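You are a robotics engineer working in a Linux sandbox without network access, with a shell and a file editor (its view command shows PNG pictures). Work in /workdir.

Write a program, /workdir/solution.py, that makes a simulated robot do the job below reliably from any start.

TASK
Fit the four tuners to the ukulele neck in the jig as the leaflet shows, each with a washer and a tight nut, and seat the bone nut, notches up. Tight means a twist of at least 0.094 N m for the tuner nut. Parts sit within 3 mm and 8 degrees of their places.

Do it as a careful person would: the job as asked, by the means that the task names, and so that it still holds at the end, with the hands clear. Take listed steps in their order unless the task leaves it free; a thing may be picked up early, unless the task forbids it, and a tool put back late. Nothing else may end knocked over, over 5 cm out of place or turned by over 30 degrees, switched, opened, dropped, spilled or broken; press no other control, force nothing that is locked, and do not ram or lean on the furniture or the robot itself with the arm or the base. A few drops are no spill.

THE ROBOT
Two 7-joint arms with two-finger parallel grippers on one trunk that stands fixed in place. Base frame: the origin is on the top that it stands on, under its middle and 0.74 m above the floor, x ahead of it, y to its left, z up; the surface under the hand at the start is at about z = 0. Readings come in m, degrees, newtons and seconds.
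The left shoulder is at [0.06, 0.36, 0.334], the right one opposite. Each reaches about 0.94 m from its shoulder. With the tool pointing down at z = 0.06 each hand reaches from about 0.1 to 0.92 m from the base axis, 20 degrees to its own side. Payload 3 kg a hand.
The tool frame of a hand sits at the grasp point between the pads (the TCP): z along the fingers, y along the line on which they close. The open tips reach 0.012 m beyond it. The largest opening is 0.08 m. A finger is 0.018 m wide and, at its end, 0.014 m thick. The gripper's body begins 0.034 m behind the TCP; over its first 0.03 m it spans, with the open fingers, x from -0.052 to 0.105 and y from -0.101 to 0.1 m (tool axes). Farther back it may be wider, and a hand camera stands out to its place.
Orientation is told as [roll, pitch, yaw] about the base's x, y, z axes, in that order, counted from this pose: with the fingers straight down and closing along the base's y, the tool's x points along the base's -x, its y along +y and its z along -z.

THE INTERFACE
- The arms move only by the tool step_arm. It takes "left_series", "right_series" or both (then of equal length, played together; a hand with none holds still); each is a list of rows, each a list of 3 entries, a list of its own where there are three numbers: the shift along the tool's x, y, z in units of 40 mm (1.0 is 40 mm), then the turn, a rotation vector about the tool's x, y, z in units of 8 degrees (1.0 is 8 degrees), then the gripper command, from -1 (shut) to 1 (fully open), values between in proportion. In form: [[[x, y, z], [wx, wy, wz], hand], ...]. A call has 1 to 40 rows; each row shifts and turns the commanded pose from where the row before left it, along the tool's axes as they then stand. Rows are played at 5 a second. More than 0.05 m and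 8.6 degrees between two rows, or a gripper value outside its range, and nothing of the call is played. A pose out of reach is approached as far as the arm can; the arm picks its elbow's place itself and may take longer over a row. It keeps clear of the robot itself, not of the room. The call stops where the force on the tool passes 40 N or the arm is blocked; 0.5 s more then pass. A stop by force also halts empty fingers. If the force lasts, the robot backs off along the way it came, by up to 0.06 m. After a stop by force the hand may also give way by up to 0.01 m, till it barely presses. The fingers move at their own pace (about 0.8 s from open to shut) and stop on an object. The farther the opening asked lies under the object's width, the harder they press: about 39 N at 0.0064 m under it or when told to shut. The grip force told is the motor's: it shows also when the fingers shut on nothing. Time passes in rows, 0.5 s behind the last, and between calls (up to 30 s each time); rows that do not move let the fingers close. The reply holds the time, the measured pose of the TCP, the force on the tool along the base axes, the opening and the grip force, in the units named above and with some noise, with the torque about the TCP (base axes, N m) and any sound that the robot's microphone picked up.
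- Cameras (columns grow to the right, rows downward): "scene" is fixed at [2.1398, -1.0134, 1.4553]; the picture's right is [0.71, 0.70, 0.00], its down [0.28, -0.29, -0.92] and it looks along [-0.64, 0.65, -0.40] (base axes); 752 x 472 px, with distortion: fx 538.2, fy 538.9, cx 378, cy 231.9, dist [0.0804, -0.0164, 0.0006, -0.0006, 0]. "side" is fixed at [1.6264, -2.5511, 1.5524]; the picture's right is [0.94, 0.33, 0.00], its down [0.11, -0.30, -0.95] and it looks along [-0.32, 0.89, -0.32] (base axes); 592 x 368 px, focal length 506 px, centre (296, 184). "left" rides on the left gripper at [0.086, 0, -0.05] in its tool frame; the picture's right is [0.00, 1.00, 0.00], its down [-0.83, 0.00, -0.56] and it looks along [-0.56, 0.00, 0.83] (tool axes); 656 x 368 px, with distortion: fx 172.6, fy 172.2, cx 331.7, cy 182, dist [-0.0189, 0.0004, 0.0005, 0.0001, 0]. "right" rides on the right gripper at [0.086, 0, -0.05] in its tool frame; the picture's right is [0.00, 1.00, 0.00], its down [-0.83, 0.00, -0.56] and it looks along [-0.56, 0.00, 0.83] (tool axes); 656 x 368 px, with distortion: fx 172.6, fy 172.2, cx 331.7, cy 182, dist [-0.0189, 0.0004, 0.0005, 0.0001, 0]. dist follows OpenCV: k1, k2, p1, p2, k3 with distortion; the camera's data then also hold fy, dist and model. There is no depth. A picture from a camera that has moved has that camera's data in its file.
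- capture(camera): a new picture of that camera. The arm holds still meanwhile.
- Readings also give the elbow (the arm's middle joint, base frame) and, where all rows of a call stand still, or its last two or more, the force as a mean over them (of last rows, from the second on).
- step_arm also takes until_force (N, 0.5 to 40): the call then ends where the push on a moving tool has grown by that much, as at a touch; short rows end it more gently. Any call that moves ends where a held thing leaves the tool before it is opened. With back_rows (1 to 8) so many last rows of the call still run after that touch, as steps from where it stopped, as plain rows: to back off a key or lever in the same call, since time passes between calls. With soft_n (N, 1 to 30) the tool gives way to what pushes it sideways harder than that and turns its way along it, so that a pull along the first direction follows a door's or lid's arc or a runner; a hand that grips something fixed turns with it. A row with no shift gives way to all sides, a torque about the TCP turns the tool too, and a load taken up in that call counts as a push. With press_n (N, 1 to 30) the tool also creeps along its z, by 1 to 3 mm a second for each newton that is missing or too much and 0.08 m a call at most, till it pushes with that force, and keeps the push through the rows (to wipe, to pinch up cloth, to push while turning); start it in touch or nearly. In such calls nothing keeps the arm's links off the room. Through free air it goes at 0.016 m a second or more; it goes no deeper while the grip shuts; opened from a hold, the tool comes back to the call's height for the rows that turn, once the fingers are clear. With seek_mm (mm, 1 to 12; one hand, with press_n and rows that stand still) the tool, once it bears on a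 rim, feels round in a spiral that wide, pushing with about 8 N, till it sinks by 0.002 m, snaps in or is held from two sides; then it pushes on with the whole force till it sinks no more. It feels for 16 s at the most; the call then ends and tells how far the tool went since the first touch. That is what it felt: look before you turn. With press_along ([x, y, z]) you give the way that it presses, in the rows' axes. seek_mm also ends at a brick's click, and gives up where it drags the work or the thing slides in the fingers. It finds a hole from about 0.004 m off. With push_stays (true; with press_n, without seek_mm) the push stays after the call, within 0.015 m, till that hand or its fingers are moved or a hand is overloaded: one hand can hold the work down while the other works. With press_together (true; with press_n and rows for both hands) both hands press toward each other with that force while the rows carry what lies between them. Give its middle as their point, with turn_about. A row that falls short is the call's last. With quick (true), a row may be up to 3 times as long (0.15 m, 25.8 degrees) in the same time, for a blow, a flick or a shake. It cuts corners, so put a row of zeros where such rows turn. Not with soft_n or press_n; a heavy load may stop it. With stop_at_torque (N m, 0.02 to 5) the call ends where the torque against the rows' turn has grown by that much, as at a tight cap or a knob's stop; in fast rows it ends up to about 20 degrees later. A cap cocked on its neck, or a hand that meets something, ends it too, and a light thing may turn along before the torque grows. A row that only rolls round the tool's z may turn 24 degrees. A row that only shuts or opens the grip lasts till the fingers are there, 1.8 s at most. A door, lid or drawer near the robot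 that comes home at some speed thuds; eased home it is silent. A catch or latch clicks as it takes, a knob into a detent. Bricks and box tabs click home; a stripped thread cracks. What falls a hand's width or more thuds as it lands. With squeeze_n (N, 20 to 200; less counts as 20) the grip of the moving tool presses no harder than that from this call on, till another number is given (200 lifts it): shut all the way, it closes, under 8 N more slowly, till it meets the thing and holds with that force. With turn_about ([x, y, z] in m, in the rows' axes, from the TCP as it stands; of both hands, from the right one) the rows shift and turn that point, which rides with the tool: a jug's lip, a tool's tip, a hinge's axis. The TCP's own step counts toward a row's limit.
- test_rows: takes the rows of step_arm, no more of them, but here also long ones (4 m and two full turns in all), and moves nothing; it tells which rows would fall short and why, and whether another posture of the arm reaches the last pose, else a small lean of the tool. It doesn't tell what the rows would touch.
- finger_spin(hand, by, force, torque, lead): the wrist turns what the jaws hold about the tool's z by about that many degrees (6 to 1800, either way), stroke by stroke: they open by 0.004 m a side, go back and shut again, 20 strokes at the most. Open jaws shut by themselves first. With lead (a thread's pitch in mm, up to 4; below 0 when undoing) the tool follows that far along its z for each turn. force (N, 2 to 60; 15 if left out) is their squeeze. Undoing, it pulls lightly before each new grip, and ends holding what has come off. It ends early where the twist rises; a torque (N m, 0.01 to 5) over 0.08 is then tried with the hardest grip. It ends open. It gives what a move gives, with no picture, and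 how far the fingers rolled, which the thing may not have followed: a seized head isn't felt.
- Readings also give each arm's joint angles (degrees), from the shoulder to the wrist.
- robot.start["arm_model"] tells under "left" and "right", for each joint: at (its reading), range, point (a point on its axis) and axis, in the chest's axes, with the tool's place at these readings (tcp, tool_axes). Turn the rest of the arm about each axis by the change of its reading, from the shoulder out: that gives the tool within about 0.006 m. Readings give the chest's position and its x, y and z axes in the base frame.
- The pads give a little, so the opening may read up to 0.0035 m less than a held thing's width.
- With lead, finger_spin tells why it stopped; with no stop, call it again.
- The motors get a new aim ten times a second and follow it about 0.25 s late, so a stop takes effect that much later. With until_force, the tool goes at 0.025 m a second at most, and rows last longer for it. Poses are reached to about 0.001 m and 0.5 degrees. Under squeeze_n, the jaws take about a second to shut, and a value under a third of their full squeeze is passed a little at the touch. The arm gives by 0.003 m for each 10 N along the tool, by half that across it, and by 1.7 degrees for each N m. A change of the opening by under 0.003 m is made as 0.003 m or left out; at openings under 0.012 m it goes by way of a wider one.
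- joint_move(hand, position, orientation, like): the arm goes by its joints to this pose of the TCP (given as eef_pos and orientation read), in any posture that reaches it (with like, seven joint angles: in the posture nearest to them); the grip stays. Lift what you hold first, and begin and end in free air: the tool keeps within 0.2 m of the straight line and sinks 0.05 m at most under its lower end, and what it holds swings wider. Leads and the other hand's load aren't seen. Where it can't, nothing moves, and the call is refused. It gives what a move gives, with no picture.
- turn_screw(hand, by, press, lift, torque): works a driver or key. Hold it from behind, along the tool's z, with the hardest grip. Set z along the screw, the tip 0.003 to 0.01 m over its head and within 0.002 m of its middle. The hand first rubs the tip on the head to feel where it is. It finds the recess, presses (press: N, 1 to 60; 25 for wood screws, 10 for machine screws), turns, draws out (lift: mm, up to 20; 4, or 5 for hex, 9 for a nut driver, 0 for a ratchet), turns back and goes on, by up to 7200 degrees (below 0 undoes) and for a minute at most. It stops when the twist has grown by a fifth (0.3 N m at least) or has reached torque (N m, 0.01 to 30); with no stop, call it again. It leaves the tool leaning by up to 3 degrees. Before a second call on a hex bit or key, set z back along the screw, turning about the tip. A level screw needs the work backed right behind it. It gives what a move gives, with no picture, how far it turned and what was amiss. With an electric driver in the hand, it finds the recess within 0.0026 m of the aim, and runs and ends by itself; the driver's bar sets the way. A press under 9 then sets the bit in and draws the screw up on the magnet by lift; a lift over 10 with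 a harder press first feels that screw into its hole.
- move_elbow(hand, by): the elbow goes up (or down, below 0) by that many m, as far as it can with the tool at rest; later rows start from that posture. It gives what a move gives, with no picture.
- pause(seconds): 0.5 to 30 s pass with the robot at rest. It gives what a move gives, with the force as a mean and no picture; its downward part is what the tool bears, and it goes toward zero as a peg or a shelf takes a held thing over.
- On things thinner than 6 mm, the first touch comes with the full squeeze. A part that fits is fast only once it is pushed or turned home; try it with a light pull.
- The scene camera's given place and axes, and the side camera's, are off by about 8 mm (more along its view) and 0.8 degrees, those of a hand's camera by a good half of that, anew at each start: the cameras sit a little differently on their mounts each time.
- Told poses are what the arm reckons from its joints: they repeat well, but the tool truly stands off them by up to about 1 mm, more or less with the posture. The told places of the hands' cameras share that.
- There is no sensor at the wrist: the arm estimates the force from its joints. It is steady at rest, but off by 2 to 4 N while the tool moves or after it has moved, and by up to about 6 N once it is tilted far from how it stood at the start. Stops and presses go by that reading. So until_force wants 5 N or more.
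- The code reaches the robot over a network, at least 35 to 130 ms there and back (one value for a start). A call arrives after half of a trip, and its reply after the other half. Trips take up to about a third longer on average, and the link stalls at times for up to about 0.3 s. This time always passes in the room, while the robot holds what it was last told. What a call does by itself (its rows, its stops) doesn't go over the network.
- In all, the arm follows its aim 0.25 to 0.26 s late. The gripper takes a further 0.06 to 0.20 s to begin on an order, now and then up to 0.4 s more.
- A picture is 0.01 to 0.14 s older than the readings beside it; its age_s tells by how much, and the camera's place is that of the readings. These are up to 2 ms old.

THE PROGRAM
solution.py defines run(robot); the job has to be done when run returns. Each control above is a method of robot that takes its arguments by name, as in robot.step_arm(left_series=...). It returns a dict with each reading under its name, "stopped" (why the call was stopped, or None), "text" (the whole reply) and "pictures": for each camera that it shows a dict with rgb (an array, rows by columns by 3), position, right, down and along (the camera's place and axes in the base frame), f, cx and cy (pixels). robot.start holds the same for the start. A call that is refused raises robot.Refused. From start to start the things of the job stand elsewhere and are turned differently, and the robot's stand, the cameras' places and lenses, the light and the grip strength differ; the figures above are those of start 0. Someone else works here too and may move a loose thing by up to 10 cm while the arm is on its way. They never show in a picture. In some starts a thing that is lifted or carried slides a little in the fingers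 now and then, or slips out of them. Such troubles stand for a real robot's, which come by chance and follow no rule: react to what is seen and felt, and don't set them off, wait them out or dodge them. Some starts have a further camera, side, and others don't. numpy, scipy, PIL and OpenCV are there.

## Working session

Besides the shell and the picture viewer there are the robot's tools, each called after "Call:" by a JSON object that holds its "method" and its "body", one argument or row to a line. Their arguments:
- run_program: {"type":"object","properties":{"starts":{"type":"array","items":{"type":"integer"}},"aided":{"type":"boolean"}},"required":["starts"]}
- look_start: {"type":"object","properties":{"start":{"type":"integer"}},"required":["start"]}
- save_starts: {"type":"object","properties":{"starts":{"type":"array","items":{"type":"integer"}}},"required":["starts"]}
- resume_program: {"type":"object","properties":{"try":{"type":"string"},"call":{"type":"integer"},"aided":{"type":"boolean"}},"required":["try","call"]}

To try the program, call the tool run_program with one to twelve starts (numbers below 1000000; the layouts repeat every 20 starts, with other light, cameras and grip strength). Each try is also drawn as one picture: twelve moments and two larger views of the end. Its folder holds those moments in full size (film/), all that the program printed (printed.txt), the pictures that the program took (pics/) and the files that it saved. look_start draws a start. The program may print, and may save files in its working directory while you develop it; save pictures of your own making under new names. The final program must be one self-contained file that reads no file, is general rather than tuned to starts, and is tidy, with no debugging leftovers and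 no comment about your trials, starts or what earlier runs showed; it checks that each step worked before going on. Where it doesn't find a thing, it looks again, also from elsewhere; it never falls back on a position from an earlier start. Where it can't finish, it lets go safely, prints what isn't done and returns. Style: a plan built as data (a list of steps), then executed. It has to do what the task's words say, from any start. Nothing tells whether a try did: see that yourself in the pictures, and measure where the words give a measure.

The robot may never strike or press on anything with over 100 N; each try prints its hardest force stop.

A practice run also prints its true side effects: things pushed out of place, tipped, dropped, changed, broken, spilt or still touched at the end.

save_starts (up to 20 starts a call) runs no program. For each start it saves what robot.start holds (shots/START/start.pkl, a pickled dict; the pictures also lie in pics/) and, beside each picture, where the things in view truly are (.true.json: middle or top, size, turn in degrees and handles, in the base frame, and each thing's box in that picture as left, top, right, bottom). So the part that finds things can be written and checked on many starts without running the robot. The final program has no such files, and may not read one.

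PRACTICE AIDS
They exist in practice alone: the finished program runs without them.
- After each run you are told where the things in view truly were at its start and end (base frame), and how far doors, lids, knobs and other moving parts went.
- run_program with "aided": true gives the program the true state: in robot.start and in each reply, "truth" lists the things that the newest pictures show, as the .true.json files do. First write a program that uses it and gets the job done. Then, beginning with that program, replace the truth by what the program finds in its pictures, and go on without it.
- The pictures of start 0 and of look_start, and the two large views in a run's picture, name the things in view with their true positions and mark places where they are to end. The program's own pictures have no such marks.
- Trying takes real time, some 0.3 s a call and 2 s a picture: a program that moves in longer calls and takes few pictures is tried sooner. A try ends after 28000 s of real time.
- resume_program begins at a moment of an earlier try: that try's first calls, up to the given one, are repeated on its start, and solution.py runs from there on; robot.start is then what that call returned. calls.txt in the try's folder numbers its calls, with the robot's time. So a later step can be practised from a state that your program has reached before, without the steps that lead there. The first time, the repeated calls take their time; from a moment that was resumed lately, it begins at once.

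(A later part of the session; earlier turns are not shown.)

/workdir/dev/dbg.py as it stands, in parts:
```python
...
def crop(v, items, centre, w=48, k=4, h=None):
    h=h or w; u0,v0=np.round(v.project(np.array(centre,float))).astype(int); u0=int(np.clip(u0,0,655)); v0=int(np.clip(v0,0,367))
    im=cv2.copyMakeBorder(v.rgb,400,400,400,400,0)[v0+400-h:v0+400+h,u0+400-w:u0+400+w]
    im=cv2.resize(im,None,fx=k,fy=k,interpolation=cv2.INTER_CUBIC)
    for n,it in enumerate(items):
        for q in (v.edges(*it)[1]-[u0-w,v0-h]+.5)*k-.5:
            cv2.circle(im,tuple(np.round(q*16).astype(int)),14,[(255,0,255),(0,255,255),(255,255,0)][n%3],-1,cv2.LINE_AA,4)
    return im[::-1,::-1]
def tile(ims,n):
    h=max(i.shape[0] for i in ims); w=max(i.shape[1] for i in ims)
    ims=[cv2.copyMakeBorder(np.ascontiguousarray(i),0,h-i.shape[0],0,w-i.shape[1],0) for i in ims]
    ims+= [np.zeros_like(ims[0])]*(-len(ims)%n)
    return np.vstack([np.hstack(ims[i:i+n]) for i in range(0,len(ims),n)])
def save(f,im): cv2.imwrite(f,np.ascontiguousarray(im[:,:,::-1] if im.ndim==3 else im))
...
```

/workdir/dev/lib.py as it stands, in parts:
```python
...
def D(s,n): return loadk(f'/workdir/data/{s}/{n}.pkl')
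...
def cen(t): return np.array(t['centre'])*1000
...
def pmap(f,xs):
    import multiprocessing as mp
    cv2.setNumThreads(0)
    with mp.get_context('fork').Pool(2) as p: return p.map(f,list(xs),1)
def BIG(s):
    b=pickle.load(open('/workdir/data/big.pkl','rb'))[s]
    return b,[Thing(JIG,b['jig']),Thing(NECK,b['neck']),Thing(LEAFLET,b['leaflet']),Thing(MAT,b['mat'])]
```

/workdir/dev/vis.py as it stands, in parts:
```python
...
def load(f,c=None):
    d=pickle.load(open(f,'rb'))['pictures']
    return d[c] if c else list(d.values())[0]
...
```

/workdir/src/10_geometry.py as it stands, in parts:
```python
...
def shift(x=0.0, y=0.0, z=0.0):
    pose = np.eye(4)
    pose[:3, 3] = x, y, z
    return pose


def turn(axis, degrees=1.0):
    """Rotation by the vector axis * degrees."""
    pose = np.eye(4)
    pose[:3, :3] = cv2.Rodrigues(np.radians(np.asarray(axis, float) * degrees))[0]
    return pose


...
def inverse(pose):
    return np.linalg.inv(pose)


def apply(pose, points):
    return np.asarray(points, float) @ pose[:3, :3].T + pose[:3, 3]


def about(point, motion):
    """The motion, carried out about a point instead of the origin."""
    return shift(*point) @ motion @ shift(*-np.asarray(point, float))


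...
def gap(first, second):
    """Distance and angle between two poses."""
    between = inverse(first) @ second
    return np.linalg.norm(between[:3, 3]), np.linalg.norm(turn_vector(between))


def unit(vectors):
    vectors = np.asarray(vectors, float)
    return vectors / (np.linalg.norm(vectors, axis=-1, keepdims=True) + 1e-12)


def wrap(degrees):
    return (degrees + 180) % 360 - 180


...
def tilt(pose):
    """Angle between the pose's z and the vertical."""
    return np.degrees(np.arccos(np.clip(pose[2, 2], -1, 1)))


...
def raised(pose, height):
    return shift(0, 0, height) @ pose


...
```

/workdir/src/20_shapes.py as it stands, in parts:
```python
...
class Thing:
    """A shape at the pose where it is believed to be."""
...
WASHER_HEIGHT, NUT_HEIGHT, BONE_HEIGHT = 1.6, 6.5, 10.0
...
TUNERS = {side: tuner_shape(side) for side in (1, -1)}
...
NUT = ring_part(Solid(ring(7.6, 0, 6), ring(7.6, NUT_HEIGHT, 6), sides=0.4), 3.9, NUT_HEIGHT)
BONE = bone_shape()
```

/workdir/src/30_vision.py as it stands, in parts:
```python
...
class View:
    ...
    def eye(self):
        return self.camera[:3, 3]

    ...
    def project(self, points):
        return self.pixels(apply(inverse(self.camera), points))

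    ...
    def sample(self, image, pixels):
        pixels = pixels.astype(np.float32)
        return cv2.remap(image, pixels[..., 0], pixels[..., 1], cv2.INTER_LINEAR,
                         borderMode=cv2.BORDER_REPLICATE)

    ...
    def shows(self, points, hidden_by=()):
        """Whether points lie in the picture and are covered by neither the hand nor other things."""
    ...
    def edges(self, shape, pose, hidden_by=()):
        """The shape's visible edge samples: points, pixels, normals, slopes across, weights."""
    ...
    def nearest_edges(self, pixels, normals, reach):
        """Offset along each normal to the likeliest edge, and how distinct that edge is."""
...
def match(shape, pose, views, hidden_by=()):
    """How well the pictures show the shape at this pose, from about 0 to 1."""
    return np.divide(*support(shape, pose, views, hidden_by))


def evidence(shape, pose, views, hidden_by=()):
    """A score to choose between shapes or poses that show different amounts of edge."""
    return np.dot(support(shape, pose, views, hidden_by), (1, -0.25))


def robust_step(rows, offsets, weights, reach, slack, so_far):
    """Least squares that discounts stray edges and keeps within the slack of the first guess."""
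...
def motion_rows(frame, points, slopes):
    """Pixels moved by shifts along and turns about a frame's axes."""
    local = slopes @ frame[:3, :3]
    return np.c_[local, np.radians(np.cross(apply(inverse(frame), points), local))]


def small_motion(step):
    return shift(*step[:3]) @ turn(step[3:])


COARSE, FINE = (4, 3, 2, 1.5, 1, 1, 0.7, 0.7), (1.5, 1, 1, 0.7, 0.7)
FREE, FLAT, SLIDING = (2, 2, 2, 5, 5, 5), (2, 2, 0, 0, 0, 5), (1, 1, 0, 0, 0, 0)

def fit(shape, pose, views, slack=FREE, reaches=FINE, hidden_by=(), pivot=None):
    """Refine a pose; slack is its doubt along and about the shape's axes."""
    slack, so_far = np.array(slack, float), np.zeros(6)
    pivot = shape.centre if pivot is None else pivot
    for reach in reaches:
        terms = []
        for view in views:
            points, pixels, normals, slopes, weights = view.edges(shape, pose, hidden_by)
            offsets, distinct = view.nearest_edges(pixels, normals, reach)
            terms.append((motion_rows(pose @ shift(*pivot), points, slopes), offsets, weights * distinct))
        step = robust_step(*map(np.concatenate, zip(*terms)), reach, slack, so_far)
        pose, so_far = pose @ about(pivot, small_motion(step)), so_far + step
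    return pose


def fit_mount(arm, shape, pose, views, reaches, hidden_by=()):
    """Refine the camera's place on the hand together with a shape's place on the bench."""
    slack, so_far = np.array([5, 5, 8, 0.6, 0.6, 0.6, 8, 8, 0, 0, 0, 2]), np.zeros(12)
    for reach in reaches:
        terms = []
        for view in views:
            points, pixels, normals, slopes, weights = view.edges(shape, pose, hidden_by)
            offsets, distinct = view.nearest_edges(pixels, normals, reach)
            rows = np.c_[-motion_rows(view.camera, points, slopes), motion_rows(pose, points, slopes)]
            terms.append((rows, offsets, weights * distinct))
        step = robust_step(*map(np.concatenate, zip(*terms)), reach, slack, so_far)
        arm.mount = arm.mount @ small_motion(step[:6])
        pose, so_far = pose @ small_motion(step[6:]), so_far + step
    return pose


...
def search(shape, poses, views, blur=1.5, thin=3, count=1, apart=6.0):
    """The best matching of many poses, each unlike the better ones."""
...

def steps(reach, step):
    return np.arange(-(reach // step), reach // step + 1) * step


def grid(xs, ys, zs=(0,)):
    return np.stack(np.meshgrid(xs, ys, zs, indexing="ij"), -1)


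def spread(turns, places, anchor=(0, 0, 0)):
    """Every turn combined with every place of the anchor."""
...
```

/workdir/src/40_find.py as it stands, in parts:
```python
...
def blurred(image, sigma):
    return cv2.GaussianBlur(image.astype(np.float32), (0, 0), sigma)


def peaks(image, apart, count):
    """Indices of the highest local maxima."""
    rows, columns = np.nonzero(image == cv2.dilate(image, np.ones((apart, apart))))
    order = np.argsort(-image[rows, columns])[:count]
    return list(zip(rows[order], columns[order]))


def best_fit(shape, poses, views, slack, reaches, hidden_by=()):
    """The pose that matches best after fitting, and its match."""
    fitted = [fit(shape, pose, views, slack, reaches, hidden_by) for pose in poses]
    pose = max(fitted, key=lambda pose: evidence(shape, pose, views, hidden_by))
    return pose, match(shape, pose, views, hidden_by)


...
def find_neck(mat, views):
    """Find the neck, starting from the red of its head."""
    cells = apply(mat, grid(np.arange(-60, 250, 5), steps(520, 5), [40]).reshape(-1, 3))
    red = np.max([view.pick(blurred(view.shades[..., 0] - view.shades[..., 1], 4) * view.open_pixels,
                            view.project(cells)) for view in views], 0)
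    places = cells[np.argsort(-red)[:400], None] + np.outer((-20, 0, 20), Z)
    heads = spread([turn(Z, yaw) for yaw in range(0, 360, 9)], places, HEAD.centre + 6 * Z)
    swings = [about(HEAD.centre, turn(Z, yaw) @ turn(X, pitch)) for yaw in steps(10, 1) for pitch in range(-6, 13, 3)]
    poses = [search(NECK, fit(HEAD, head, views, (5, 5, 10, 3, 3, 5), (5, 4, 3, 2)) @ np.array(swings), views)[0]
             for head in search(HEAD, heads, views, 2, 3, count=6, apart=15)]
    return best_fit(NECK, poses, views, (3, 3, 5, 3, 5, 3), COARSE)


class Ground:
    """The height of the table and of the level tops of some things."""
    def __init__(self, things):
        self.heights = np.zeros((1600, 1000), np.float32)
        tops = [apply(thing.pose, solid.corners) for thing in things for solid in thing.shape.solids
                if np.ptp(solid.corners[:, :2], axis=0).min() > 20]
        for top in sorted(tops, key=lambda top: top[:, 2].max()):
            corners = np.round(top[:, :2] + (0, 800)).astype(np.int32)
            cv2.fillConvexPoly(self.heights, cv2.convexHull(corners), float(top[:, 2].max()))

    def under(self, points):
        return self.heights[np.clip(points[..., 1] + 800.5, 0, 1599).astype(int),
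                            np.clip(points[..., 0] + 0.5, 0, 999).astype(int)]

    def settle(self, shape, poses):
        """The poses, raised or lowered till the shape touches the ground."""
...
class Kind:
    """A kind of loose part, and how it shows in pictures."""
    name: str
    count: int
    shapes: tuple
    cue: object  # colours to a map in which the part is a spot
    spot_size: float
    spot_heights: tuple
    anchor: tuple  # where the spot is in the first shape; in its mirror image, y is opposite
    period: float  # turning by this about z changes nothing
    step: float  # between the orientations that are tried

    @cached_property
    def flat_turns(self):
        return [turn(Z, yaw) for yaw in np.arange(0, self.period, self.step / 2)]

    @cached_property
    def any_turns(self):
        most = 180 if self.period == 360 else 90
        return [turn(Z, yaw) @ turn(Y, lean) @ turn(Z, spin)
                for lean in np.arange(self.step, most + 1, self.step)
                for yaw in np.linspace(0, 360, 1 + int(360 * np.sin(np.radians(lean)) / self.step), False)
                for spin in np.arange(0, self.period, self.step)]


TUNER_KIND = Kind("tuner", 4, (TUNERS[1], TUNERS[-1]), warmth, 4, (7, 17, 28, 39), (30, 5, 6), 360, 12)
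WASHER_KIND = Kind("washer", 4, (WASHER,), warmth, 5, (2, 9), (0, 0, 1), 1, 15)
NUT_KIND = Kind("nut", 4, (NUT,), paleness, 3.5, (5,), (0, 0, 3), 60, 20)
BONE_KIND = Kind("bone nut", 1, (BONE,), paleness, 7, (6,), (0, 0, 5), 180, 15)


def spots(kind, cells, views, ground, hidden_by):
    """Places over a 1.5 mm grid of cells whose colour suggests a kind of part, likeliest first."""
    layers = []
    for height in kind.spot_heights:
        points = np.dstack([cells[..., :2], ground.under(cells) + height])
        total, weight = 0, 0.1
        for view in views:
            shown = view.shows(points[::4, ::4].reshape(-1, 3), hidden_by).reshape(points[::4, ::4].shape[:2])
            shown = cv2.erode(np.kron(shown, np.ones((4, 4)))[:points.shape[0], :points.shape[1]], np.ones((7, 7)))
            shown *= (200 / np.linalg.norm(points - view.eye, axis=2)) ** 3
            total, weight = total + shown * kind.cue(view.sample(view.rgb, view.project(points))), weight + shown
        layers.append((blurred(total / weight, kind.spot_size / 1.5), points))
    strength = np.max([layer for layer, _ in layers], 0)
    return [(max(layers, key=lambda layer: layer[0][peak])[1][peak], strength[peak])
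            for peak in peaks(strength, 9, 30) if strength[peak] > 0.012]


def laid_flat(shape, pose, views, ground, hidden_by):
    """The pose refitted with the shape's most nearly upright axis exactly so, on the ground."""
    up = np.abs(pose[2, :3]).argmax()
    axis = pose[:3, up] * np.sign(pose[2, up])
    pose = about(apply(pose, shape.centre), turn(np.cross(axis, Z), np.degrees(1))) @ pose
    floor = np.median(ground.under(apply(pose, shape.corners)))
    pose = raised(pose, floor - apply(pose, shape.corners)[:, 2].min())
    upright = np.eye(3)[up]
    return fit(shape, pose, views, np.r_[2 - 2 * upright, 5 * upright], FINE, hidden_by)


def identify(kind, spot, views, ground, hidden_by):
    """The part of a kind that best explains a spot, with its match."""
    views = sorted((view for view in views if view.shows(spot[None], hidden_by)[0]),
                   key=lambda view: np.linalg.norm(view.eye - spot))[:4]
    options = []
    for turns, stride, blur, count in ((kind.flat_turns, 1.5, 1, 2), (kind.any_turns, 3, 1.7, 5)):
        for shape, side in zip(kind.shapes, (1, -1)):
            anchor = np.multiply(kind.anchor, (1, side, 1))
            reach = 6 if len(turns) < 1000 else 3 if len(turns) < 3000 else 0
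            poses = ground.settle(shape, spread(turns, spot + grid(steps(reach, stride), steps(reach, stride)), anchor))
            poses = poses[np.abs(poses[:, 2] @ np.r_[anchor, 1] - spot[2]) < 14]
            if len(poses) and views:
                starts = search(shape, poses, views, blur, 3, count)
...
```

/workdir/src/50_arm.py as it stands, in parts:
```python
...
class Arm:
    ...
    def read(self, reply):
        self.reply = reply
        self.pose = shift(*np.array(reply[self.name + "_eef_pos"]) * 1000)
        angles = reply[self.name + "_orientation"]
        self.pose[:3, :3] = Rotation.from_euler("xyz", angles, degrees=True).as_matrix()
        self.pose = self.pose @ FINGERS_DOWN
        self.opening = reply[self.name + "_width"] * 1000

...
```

```bash
cd /workdir && python3 - <<'E'
s=open('src/30_vision.py').read()
i=s.index('def fit(shape'); j=s.index('def fit_mount')
s=s[:i]+'''def fit(shape, pose, views, slack=FREE, reaches=FINE, hidden_by=(), frame=None):
    """Refine a pose; slack is its doubt along and about a frame, by default upright at its centre."""
    slack, so_far = np.array(slack, float), np.zeros(6)
    frame = inverse(pose) @ (shift(*apply(pose, shape.centre)) if frame is None else frame)
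    for reach in reaches:
        terms = []
        for view in views:
            points, pixels, normals, slopes, weights = view.edges(shape, pose, hidden_by)
            offsets, distinct = view.nearest_edges(pixels, normals, reach)
            terms.append((motion_rows(pose @ frame, points, slopes), offsets, weights * distinct))
        step = robust_step(*map(np.concatenate, zip(*terms)), reach, slack, so_far)
        pose, so_far = pose @ frame @ small_motion(step) @ inverse(frame), so_far + step
    return pose


'''+s[j:]
open('src/30_vision.py','w').write(s)
s=open('src/40_find.py').read()
s=s.replace('''        tops = [apply(thing.pose, solid.corners) for thing in things for solid in thing.shape.solids
                if np.ptp(solid.corners[:, :2], axis=0).min() > 20]''','''        tops = [apply(thing.pose, solid.corners) for thing in things for solid in thing.shape.solids]''')
s=s.replace("(3, 3, 5, 3, 5, 3), COARSE)","(3, 3, 5, 4, 4, 3), COARSE)")
i=s.index('def spots(')
s=s[:i]+'''def spots(kind, cells, views, ground, hidden_by):
    """Places over a 1.5 mm grid of cells whose colour suggests a kind of part, likeliest first."""
    layers = []
    for height in kind.spot_heights:
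        points = np.dstack([cells[..., :2], ground.under(cells) + height])
        total, weight, some = 0, 0.1, points[::4, ::4]
        for view in views:
            shown = np.kron(view.shows(some.reshape(-1, 3), hidden_by).reshape(some.shape[:2]), np.ones((4, 4)))
            shown = cv2.erode(shown[:points.shape[0], :points.shape[1]], np.ones((5, 5)))
            shown *= (200 / np.linalg.norm(points - view.eye, axis=2)) ** 3
            total, weight = total + shown * kind.cue(view.sample(view.rgb, view.project(points))), weight + shown
        layers.append((blurred(total / weight, kind.spot_size / 1.5), points))
    strength = np.max([layer for layer, _ in layers], 0)
    return [max(layers, key=lambda layer: layer[0][peak])[1][peak]
            for peak in peaks(strength, 9, 40) if strength[peak] > kind.faintest]


def laid_flat(shape, pose, views, ground, hidden_by):
    """The pose refitted with the shape's most nearly upright axis exactly so, on the ground."""
    up = np.abs(pose[2, :3]).argmax()
    centre = apply(pose, shape.centre)
    pose = about(centre, onto(pose[:3, up] * np.sign(pose[2, up]), Z)) @ pose
    pose = raised(pose, ground.under(centre) - apply(pose, shape.corners)[:, 2].min())
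    return fit(shape, pose, views, FLAT, FINE, hidden_by)


def identify(kind, spot, turns, views, ground, hidden_by, guesses=()):
    """The part that best explains a spot in one of the turns or as guessed, and its match."""
    views = sorted((view for view in views if view.shows(spot[None], hidden_by)[0]),
                   key=lambda view: np.linalg.norm(view.eye - spot))[:4]
    few = len(turns) < 100
    shifts = steps(6, 1.5) if few else steps(4 if len(turns) < 3000 else 0, 3)
    options = []
    for shape, side in zip(kind.shapes, (1, -1)):
        anchor = np.multiply(kind.anchor, (1, side, 1))
        poses = ground.settle(shape, spread(turns, spot + grid(shifts, shifts), anchor))
        poses = poses[np.abs(poses[:, 2] @ np.r_[anchor, 1] - spot[2]) < 14]
        if len(poses) and views:
            starts = [*search(shape, poses, views, 1 if few else 1.7, 3, 2 if few else 6), *guesses]
            options.append((shape, best_fit(shape, starts, views, (3, 3, 3, 8, 8, 8), COARSE[1:], hidden_by)[0]))
    if not options:
        return None, 0.0
    shape, pose = max(options, key=lambda option: evidence(*option, views, hidden_by))
    flat = laid_flat(shape, pose, views, ground, hidden_by)
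    free_match, flat_match = (match(shape, option, views, hidden_by) for option in (pose, flat))
    is_flat = flat_match > free_match - 0.04 and gap(flat, pose)[1] < 12
    return Thing(shape, flat if is_flat else pose, kind), max(free_match, flat_match)


'''
s=s.replace("    spot_size: float\n","    faintest: float  # spot that is worth a fit\n    spot_size: float\n")
s=s.replace("warmth, 4, (7","warmth, 0.025, 4, (7").replace("warmth, 5, (2, 9)","warmth, 0.015, 5, (2,)").replace("paleness, 3.5,","paleness, 0.04, 3.5,").replace("paleness, 7,","paleness, 0.025, 7,")
open('src/40_find.py','w').write(s)
s=open('src/10_geometry.py').read()
s=s.replace('''def wrap(''','''def onto(first, second):
    """The least turn that takes one unit vector to another."""
    axis = np.cross(first, second)
    return turn(unit(axis), np.degrees(np.arctan2(np.linalg.norm(axis), first @ second)))


def wrap(''')
open('src/10_geometry.py','w').write(s)
E
cat > /tmp/c.py <<'E'
exec(open('/workdir/dev/lib.py').read())
import sys
KN={'ukulele tuner':TUNER_KIND,'tuner nut':NUT_KIND,'white bone nut':BONE_KIND,'brass tuner washer':WASHER_KIND}
def one(s):
    b,T=BIG(s); mat=b['mat']; G=Ground([T[0],T[3]]); txt=f'{s}:'; res=[]; t0=time.time()
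    for nm in ('right','left'):
        d=D(s,'close_'+nm)
        for i in range(0,len(d['views']),3):
            t=d['which'][i]; kind=KN[t['name']]; V=d['views'][i:i+3]; c=cen(t)
            cells=c*(1,1,0)+grid(steps(90,1.5),steps(90,1.5))[:,:,0]
            sp=[p for p in spots(kind,cells,V,G,T[:3]) if np.linalg.norm((p-c)[:2])<(28 if kind is TUNER_KIND else 10)]
            if not sp: txt+=f' {kind.name[0].upper()}none'; continue
            (f,qf),(a,qa)=[identify(kind,sp[0],turns,V,G,T[:3]) for turns in (kind.flat_turns,kind.any_turns)]
            th=f if qf>qa-.02 else a; e=np.linalg.norm(c-th.centre); tl=tilt(th.pose)
            if kind is not TUNER_KIND: tl=min(tl,180-tl)
            txt+=f' {kind.name[0].upper()}{qf*100:.0f}'+(f',{qa*100:.0f}' if abs(qa-qf)>.04 else '')+(f'/{e:.1f}' if e>1.3 else '')+(f'(t{tl:.0f}:{t["tilt"]})' if tl>0.1 or t['tilt'] else '')
            if kind is TUNER_KIND: txt+='+' if th.shape is TUNERS[1] else '-'
            res.append((kind.name,1 if th.shape is not TUNERS[-1] else -1,th.pose,nm,i,t))
    print(txt,round(time.time()-t0),flush=True); return res
pickle.dump(pmap(one,eval(sys.argv[1])),open('data/parts.pkl','wb'))
E
export OMP_NUM_THREADS=1 OPENBLAS_NUM_THREADS=1; python3 /tmp/c.py "range(20)"
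```

```text
1: T56,46(t2:0)+ T64,60+ T54/1.9- T59,48(t2:0)- Bnone N76 N66 N77 N77 W83 9
0: T65,52/1.5+ T31,58(t16:15)+ T65/1.3- T59- B69,51 N67 N81 N85 N73 W86 10
3: T61+ T34,54/1.5(t16:15)+ T64- T60- Bnone N79 N76 N75 Nnone W89 9
2: T30,53(t18:18)+ T27,57/1.4(t20:20)+ T59,48- T14,31/2.6(t100:90)- B75 N76 N68(t3:0) N69 N76 W81 10
4: T60+ T48+ T64/1.4- T33,53(t17:18)- B32,40/3.9(t57:33) N83 N75 N80 N81 W83 10
5: T37,49(t18:18)+ T27,52(t31:29)+ T50/1.6- T57/1.3- B59,32 N79 N77 N67 N64 W80 10
6: T62+ T64+ T59- T60- B71 N80 N68 N70 N70/1.4 W82/1.4 10
7: T52/1.8+ T54,48(t2:0)+ T29,49(t26:25)- T61- B66,48 N81 N79 N77 N84 W83 10
8: T16,49/1.5(t90:90)+ T63+ T65,60/1.4- T50/1.5- N76 N77 N62 B59(t17:18) N74 W82 10
9: T58+ T12,47(t90:90)+ T49/1.4- T60- B76 N70 N76 N65 N69 W83 11
10: T40,59/1.6(t16:15)+ T65+ T58,54- T59/1.8- B55,39 N74 Nnone N82 N78(t0:180) W81 10
11: T63/1.3+ T50+ T34,50(t11:10)- T64- B69 N75 N83 Nnone N76 W82 10
12: T46+ T45,52(t14:13)+ T25,50/1.4(t23:24)- T60/1.7- N74 N75 N77 N78 B59/4.1 W86 9
13: T65/1.3+ T68+ T24,52(t16:17)- T60- B40,59/1.5(t38:34) N57 N71 N75 N68 W79 9
14: T16,46(t105:105)+ T63/1.6+ T62/1.9- T63- B73 N63 N62 N70(t0:180) N76 W82 9
15: T61+ T63,58(t1:0)+ T64- T57- N74 N81 N75 N72 Bnone W86 8
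17: T57+ T14,48(t90:90)+ Tnone T60/1.4- B29,65(t90:90) N71 N75(t0:180) N55 N76 W85 6
16: T59/2.0+ T50/1.4+ T64/1.6- T7,50(t90:90)- B65 N73 N74 N73 N72 W79 8
18: T52+ T67/1.5+ T64- T57- B57,39 N77 N71 N79 N76 W79 8
19: T62+ T63,58+ T56- T51/1.4- B75,51 N77 N83 N80 N80 W77 9
```

```bash
cd /workdir && cat > /tmp/e.py <<'E'
exec(open('/workdir/dev/lib.py').read())
P=pickle.load(open('data/parts.pkl','rb')); ims=[]
SH={'tuner':TUNERS,'nut':{1:NUT},'bone nut':{1:BONE}}
for s,nm,name,k in ((1,'left','bone',0),(3,'left','bone',0),(15,'left','bone',0),(3,'left','tuner nut',3),(11,'left','tuner nut',2),(2,'right','tuner',3),(4,'left','bone',0),(12,'left','bone',0),(17,'left','bone',0),(13,'left','bone',0)):
    d=D(s,'close_'+nm); i=[i for i in range(0,len(d['views']),3) if name in d['which'][i]['name']][k]
    r=[r for r in P[s] if r[3]==nm and r[4]==i]
    for v in d['views'][i:i+3]: ims.append(crop(v,[(SH[r[0][0]][r[0][1]],r[0][2])] if r else [],cen(d['which'][i]),w=36,k=3))
save('v/a.png',tile(ims,6))
E
python3 /tmp/e.py
```

```text
(no output)
```

View /workdir/v/a.png

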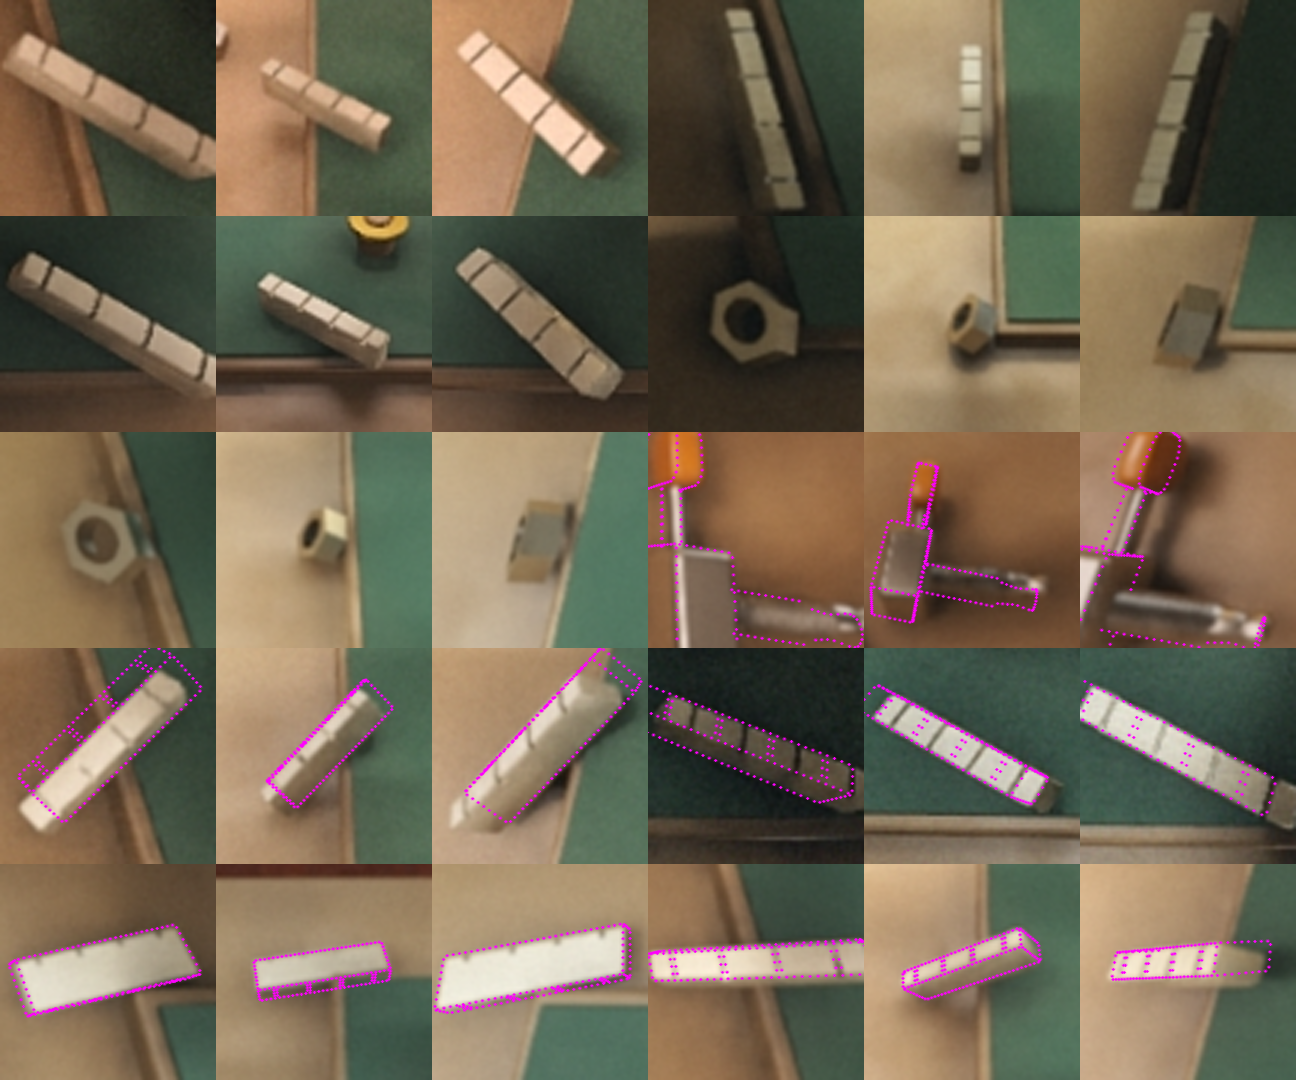

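```bash
cd /workdir && python3 - <<'E'
s=open('src/30_vision.py').read()
s=s.replace('''def steps(reach''','''def scattered(poses, centre, count, shifts, swing):
    """The poses and random neighbours of them, shifted along and turned about their own axes."""
    chance = np.random.default_rng(count)
    poses = np.repeat(poses, count, 0)
    motions = np.tile(np.eye(4), (len(poses), 1, 1))
    motions[:, :3, :3] = Rotation.from_rotvec(chance.normal(0, swing, (len(poses), 3)), degrees=True).as_matrix()
    motions[:, :3, 3] = centre - motions[:, :3, :3] @ centre + chance.normal(0, shifts, (len(poses), 3))
    motions[::count] = np.eye(4)
    return poses @ motions


def steps(reach''')
open('src/30_vision.py','w').write(s)
s=open('src/40_find.py').read()
i=s.index('def identify(')
s=s[:i]+'''def notch_evidence(pose, views, hidden_by):
    """Above zero where the bone nut shows dark notches at this pose, below where they are lacking."""
    notches = grid((-1.5, 0, 1.5), (-13.5, -4.5, 4.5, 13.5), [BONE_HEIGHT]).reshape(-1, 3)
    across = apply(pose, notches[:, None] + np.outer((-2.2, 2.2, -0.6, 0, 0.6), Y))
    total = 0.0
    for view in views:
        facing = unit(view.eye - apply(pose, BONE.centre)) @ pose[:3, 2]
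        light = view.sample(view.shades, view.project(across)).mean(2)
        darkness = np.clip(light[:, :2].min(1) - light[:, 2:].min(1), -0.03, 0.12)
        total += max(facing, 0) * (darkness - 0.02) @ view.shows(across[:, 3], hidden_by)
    return total


def identify(kind, spot, views, ground, hidden_by, thorough, guesses=()):
    """The part that best explains a spot, and its match; only flat or guessed poses unless thorough."""
    views = sorted((view for view in views if view.shows(spot[None], hidden_by)[0]),
                   key=lambda view: np.linalg.norm(view.eye - spot))[:4]
    if not views:
        return None, 0.0
    turns = kind.flat_turns + kind.any_turns * thorough
    shifts = steps(min(kind.spot_size * 1.8, (30000 / len(turns)) ** 0.5), 2)
    options = []
    for shape, side in zip(kind.shapes, (1, -1)):
        anchor = np.multiply(kind.anchor, (1, side, 1))
        poses = ground.settle(shape, spread(turns, spot + grid(shifts, shifts), anchor))
        misfit = np.abs(poses[:, 2] @ np.r_[anchor, 1] - spot[2])
        poses = [*search(shape, poses[misfit < misfit.min() + 12], views, 1.7, 3, 40 if thorough else 4, 4), *guesses]
        for blur, scale, count in ((1.4, 1.0, 12), (0.8, 0.4, 3)):
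            near = scattered(poses, shape.centre, 200, scale * (1 + 0.12 * shape.half), scale * 6)
            poses = search(shape, near, views, blur, 2, count, 3)
        options.append((shape, best_fit(shape, [*poses, *guesses], views, FREE, COARSE[3:], hidden_by)[0]))
    shape, pose = max(options, key=lambda option: evidence(*option, views, hidden_by))
    if kind is BONE_KIND:
        pose = max(pose, pose @ about(BONE.centre, turn(Y, 180)), key=lambda way: notch_evidence(way, views, hidden_by))
    flat = laid_flat(shape, pose, views, ground, hidden_by)
    free_match, flat_match = (match(shape, option, views, hidden_by) for option in (pose, flat))
    is_flat = flat_match > free_match - 0.05 and gap(flat, pose)[1] < 12
    return Thing(shape, flat if is_flat else pose, kind), max(free_match, flat_match)


'''
s=s.replace("paleness, 0.04, 3.5,","paleness, 0.025, 3.5,")
open('src/40_find.py','w').write(s)
s=open('/tmp/c.py').read()
s=s.replace("identify(kind,sp[0],turns,V,G,T[:3]) for turns in (kind.flat_turns,kind.any_turns)","identify(kind,sp[0],V,G,T[:3],th) for th in (False,True)").replace("else 10)","else 18 if kind is BONE_KIND else 9)")
s=s.replace("            res.append","            if kind is BONE_KIND: txt+='[%.1f %.1f]'%tuple(notch_evidence(th.pose@about(BONE.centre,turn(Y,a)),V,T[:3]) for a in (0,180))\n            res.append").replace("e>1.3","e>2").replace("if kind is not TUNER_KIND:","if kind in (NUT_KIND,WASHER_KIND):")
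open('/tmp/c.py','w').write(s)
E
export OMP_NUM_THREADS=1 OPENBLAS_NUM_THREADS=1; python3 /tmp/c.py "range(20)"
```

```text
0: T65+ T58(t15:15)+ T65- T59- B69[3.0 0.0] N67 N81 N85 N73 W86 16
1: T56+ T64+ T54- T59(t1:0)- B63[3.0 0.0] N76 N66 N77 N77 W83 16
3: T61+ T54(t16:15)+ T64- T60- B59[2.6 0.0] N79 N76 N75 Nnone W89 15
2: T47,52(t18:18)+ T41,57(t20:20)+ T59- T15,42(t89:90)- B75[3.3 0.0] N77 N68(t3:0) N69 N76 W81 16
4: T60+ T49+ T64- T46,53(t17:18)- B59(t28:33)[2.2 0.0] N83 N74 N80 N81 W84 17
5: T45(t18:18)+ T37,54(t30:29)+ T50- T57- B59[2.9 0.0] N79 N77 N67 N64 W80 16
7: T52+ T54(t2:0)+ T41,49(t26:25)- T61- B66[2.9 0.0] N81 N80 N77 N84 W83 15
6: T62+ T64+ T59- T60- B71[3.0 0.0] N81 N68 N72 N70 W82 16
8: T21,49(t90:90)+ T63+ T65- T50- N76 N76 N62 B64(t17:18)[2.7 0.0] N74 W82 15
9: T58+ T15,47(t90:90)+ T49- T60- B77[2.9 0.0] N70 N76 N65 N69 W83 16
10: T58(t16:15)+ T65+ T58- T59- B55[3.0 0.0] N74 Nnone N82 N78(t0:180) W82 15
11: T63+ T50+ T50(t10:10)- T64- B70[2.6 0.0] N75 N83 Nnone N76 W82 15
12: T46+ T52(t14:13)+ T42,50(t23:24)- T60- N74 N75 N77 N78 B74[3.0 0.0] W86 16
13: T65+ T68+ T52(t16:17)- T60- B50,59(t38:34)[1.6 0.0] N57 N71 N75 N68 W79 17
14: T23,46(t104:105)+ T63+ T62- T62- B73[2.7 0.0] N63 N62 N70(t0:180) N76 W83 17
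15: T61+ T63+ T64- T57- N74 N81 N75 N72 B68[3.0 0.0] W86 17
17: T57+ T15,48(t90:90)+ Tnone T60- B37,67(t90:90)[0.0 -0.4] N73 N75(t0:180) N55 N76 W85 14
16: T59+ T50+ T64- T13,50(t90:90)- B65(t16:0)[2.6 0.0] N73 N73 N73 N72 W79 17
18: T52+ T67+ T64- T57- B56[2.7 0.0] N77 N71 N79 N76 W79 16
19: T62+ T63+ T56- T51- B76[3.2 0.0] N76 N83 N80 N80 W78 16
```

```bash
cd /workdir && cat > /tmp/e.py <<'E'
exec(open('/workdir/dev/lib.py').read())
P=pickle.load(open('data/parts.pkl','rb')); ims=[]
SH={'tuner':TUNERS,'nut':{1:NUT},'bone nut':{1:BONE}}
for s,nm,name,k in ((16,'left','bone',0),(4,'left','bone',0),(9,'left','bone',0),(2,'right','tuner',3)):
    d=D(s,'close_'+nm); i=[i for i in range(0,len(d['views']),3) if name in d['which'][i]['name']][k]
    r=[r for r in P[s] if r[3]==nm and r[4]==i]
    for v in d['views'][i:i+3]: ims.append(crop(v,[(SH[r[0][0]][r[0][1]],r[0][2])] if s!=9 else [],cen(d['which'][i]),w=42,k=5,h=32))
save('v/a.png',tile(ims,3))
E
python3 /tmp/e.py
```

```text
(no output)
```

View /workdir/v/a.png

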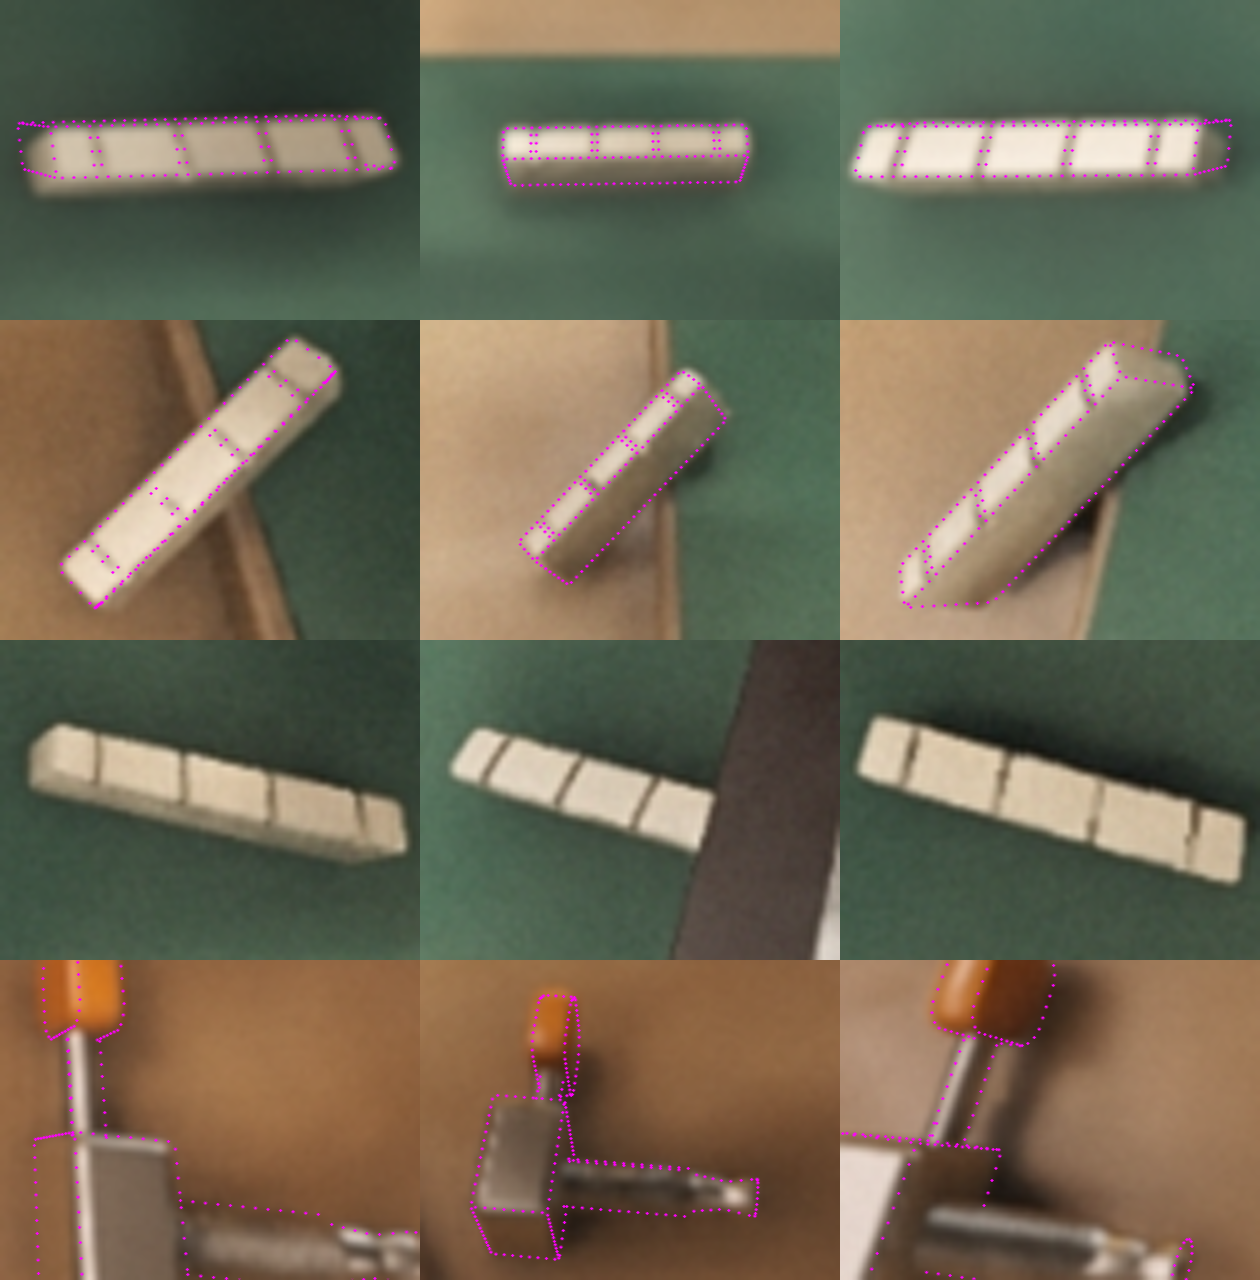

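```bash
cd /workdir
cat dev/exp9r.py dev/exp10r.py | cut -c1-260; sed -n 12,23p dev/exp11r.py | cut -c1-260; grep -rh -i "twist\|stopped" runs/02[2-5]*/printed.txt | cut -c1-330 | head -8
```

```text
def run(robot):
    L,R,d=unstash(robot,'/workdir/runs/019_start6/s7.pkl'); L.read(robot.start); L.forget_aim(); L.asked_opening=24; ims=[]
    post=d['posts'][1]; neck=d['neck']
    N=shift(554,318,10); V=[]
    for yaw in (-30,):
        go(L,L.viewpoint(N[:3,3],yaw,90,45),150); V.append(L.look())
    s,N=max(((match(NUT,T,V),T) for T in [fit(NUT,N@turn(Z,a),V,(2,2,0,0,0,10),COARSE) for a in (0,20,40)]),key=lambda e:e[0]); print('nut',desc(N),s); ims.append(crop(V[0],[(NUT,N)],N[:3,3],40,5))
    yaw=bearing(N[:3,0])%60-60
    G=tool_down(N[:3,3]+(0,0,13.2),yaw); L.asked_opening=24
    go(L,shift(0,0,25)@G); L.move(G,stride=8,until_force=8); L.grip(0); st(L,'grip'); held=inverse(L.pose)@N; held[1,3]=0
    L.move(shift(0,0,25)@L.aim,stride=8)
    goal=shift(*post[:2],79.5)@turn(Z,bearing(N[:3,0])-60)@inverse(held)
    go(L,shift(0,0,18)@goal,150); v=L.look(); Nh=fit(NUT,L.pose@held,[v],(1,.3,.3,0,2,0)); print('  held',held[:3,3],(inverse(L.pose)@Nh)[:3,3],round(match(NUT,Nh,[v]),2),'err',(L.pose-goal)[:3,3],tool_yaw(goal))
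    ims.append(crop(v,[],Nh[:3,3],40,5))
    L.move(shift(0,0,-3)@goal,stride=2,until_force=6); st(L,'  down'); print('  err',(L.pose-goal)[:3,3],extra(L)); ims.append(crop(L.look(),[],(L.pose@held)[:3,3],40,5))
    stash('s9',L,R,neck=neck,posts=d['posts'],truth=d['truth'])
    for k in range(4):
        L.read(robot.finger_spin(hand='left',by=720,force=15,torque=0.13,lead=1.0)); st(L,'spin'); print(extra(L),(L.pose-goal)[:3,3],round(tool_yaw(L.pose)))
        ims.append(crop(L.look(),[],post-(0,0,6),40,5))
    save('dbg.png',tile(ims,4))
def tr(robot,name):
    T=robot.capture(camera='left')['truth']
    return [(t['name'][-6:],t['centre'],t['yaw']) for t in T if (t['name'] in('tuner nut','maple neck jig','ukulele tuner') and abs(t['centre'][1]+.066)<.01 and t['centre'][0]>.38) or 'jig' in t['name']]
def run(robot):
    L,R,d=unstash(robot,'/workdir/runs/023_start6/s9.pkl'); L.read(robot.start); L.forget_aim(); L.asked_opening=21
    print(tr(robot,0))
    for tq in (.13,.2,.3,.45,.7,1.0):
        L.read(robot.finger_spin(hand='left',by=180,force=15,torque=tq,lead=1.0)); print(tq,{k:v for k,v in extra(L).items()},L.pose[:3,3],tr(robot,0))
    goal=neck@shift(0,SLOT_Y,SLOT_FLOOR)@turn(Z,90)@inverse(held)
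    go(L,shift(0,0,10)@goal,150); v=L.look(); Bh=fit(BONE,L.pose@held,[v],(.3,1,.5,2,0,0)); print('  held',held[:3,3],(inverse(L.pose)@Bh)[:3,3],round(match(BONE,Bh,[v]),2),'err',(L.pose-goal)[:3,3],tool_yaw(goal))
    ims.append(crop(v,[],Bh[:3,3],40,5))
    for z in (6,4.5,3.5,2.5,1.5,.5):
        L.move(shift(0,0,z)@goal,stride=1,until_force=10); print(z,(L.pose-goal)[:3,3],L.force,bool(L.reply['stopped']))
    ims.append(crop(L.look(),[],Bh[:3,3]-(0,0,10),40,5))
    L.grip(16); L.move(shift(0,0,25)@L.aim,stride=8); print([t['centre'] for t in robot.capture(camera='left')['truth'] if 'bone' in t['name']])
    L.grip(0); top=tool_down(apply(neck,(0,SLOT_Y,83+12.4)),0); L.move(shift(0,0,5)@top)
    for f in (6,15,25):
        L.move(shift(0,0,-10)@top,stride=1,until_force=f); print(f,(L.pose-top)[:3,3],extra(L).keys(),[t['centre'] for t in robot.capture(camera='left')['truth'] if 'bone' in t['name']])
    L.move(shift(0,0,40)@top); L.asked_opening=60; go(L,L.viewpoint(apply(neck,(0,-88,76)),0,100,60)); ims.append(crop(L.look(),[],apply(neck,(0,-88,76)),40,5))
    save('dbg.png',tile(ims,4))
  down [393.8 -66.7  93.5] F [-0.5  1.2  0.9] w 12.0 39.1 stopped in row 10 (left hand): the force on the tool changed 
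  err [0.33 0.16 0.8 ] {'stopped': "stopped in row 10 (left hand): the force on the tool changed by as much as was asked; the commanded pose now lies on the row's line, as far along as the tool got", 'time_s': 297.8, "left joints allow a turn about the tool's z of": [210.0, -200.0], 'stopped in row 10 (left hand)': "the force on
{'stopped': None, 'time_s': 337.9, 'fingers rolled': 720.0, 'strokes': 5} [-0.07  1.76 -1.7 ] 84
{'stopped': None, 'time_s': 385.9, 'fingers rolled': 720.0, 'strokes': 5} [-0.47  0.96 -4.1 ] 84
{'stopped': None, 'time_s': 434.2, 'fingers rolled': 720.0, 'strokes': 5} [-0.67  0.66 -6.8 ] 84
spin [392.8 -66.5  86.3] F [-1.9  1.   0.3] w 21.4 0.1 the twist at the wrist rose to the torque asked for 
{'stopped': 'the twist at the wrist rose to the torque asked for', 'time_s': 454.9, 'fingers rolled': 11.0, 'strokes': 2} [-0.67  0.36 -6.4 ] -119
0.13 {'stopped': 'the twist at the wrist rose to the torque asked for', 'time_s': 466.0, 'fingers rolled': 2.0, 'strokes': 2} [392.7 -66.5  86.4] [(' tuner', [0.407, -0.065, 0.069], 88.0), ('er nut', [0.393, -0.066, 0.077], -34.0), ('ck jig', [0.373, 0.06, 0.033], 91.0)]
```

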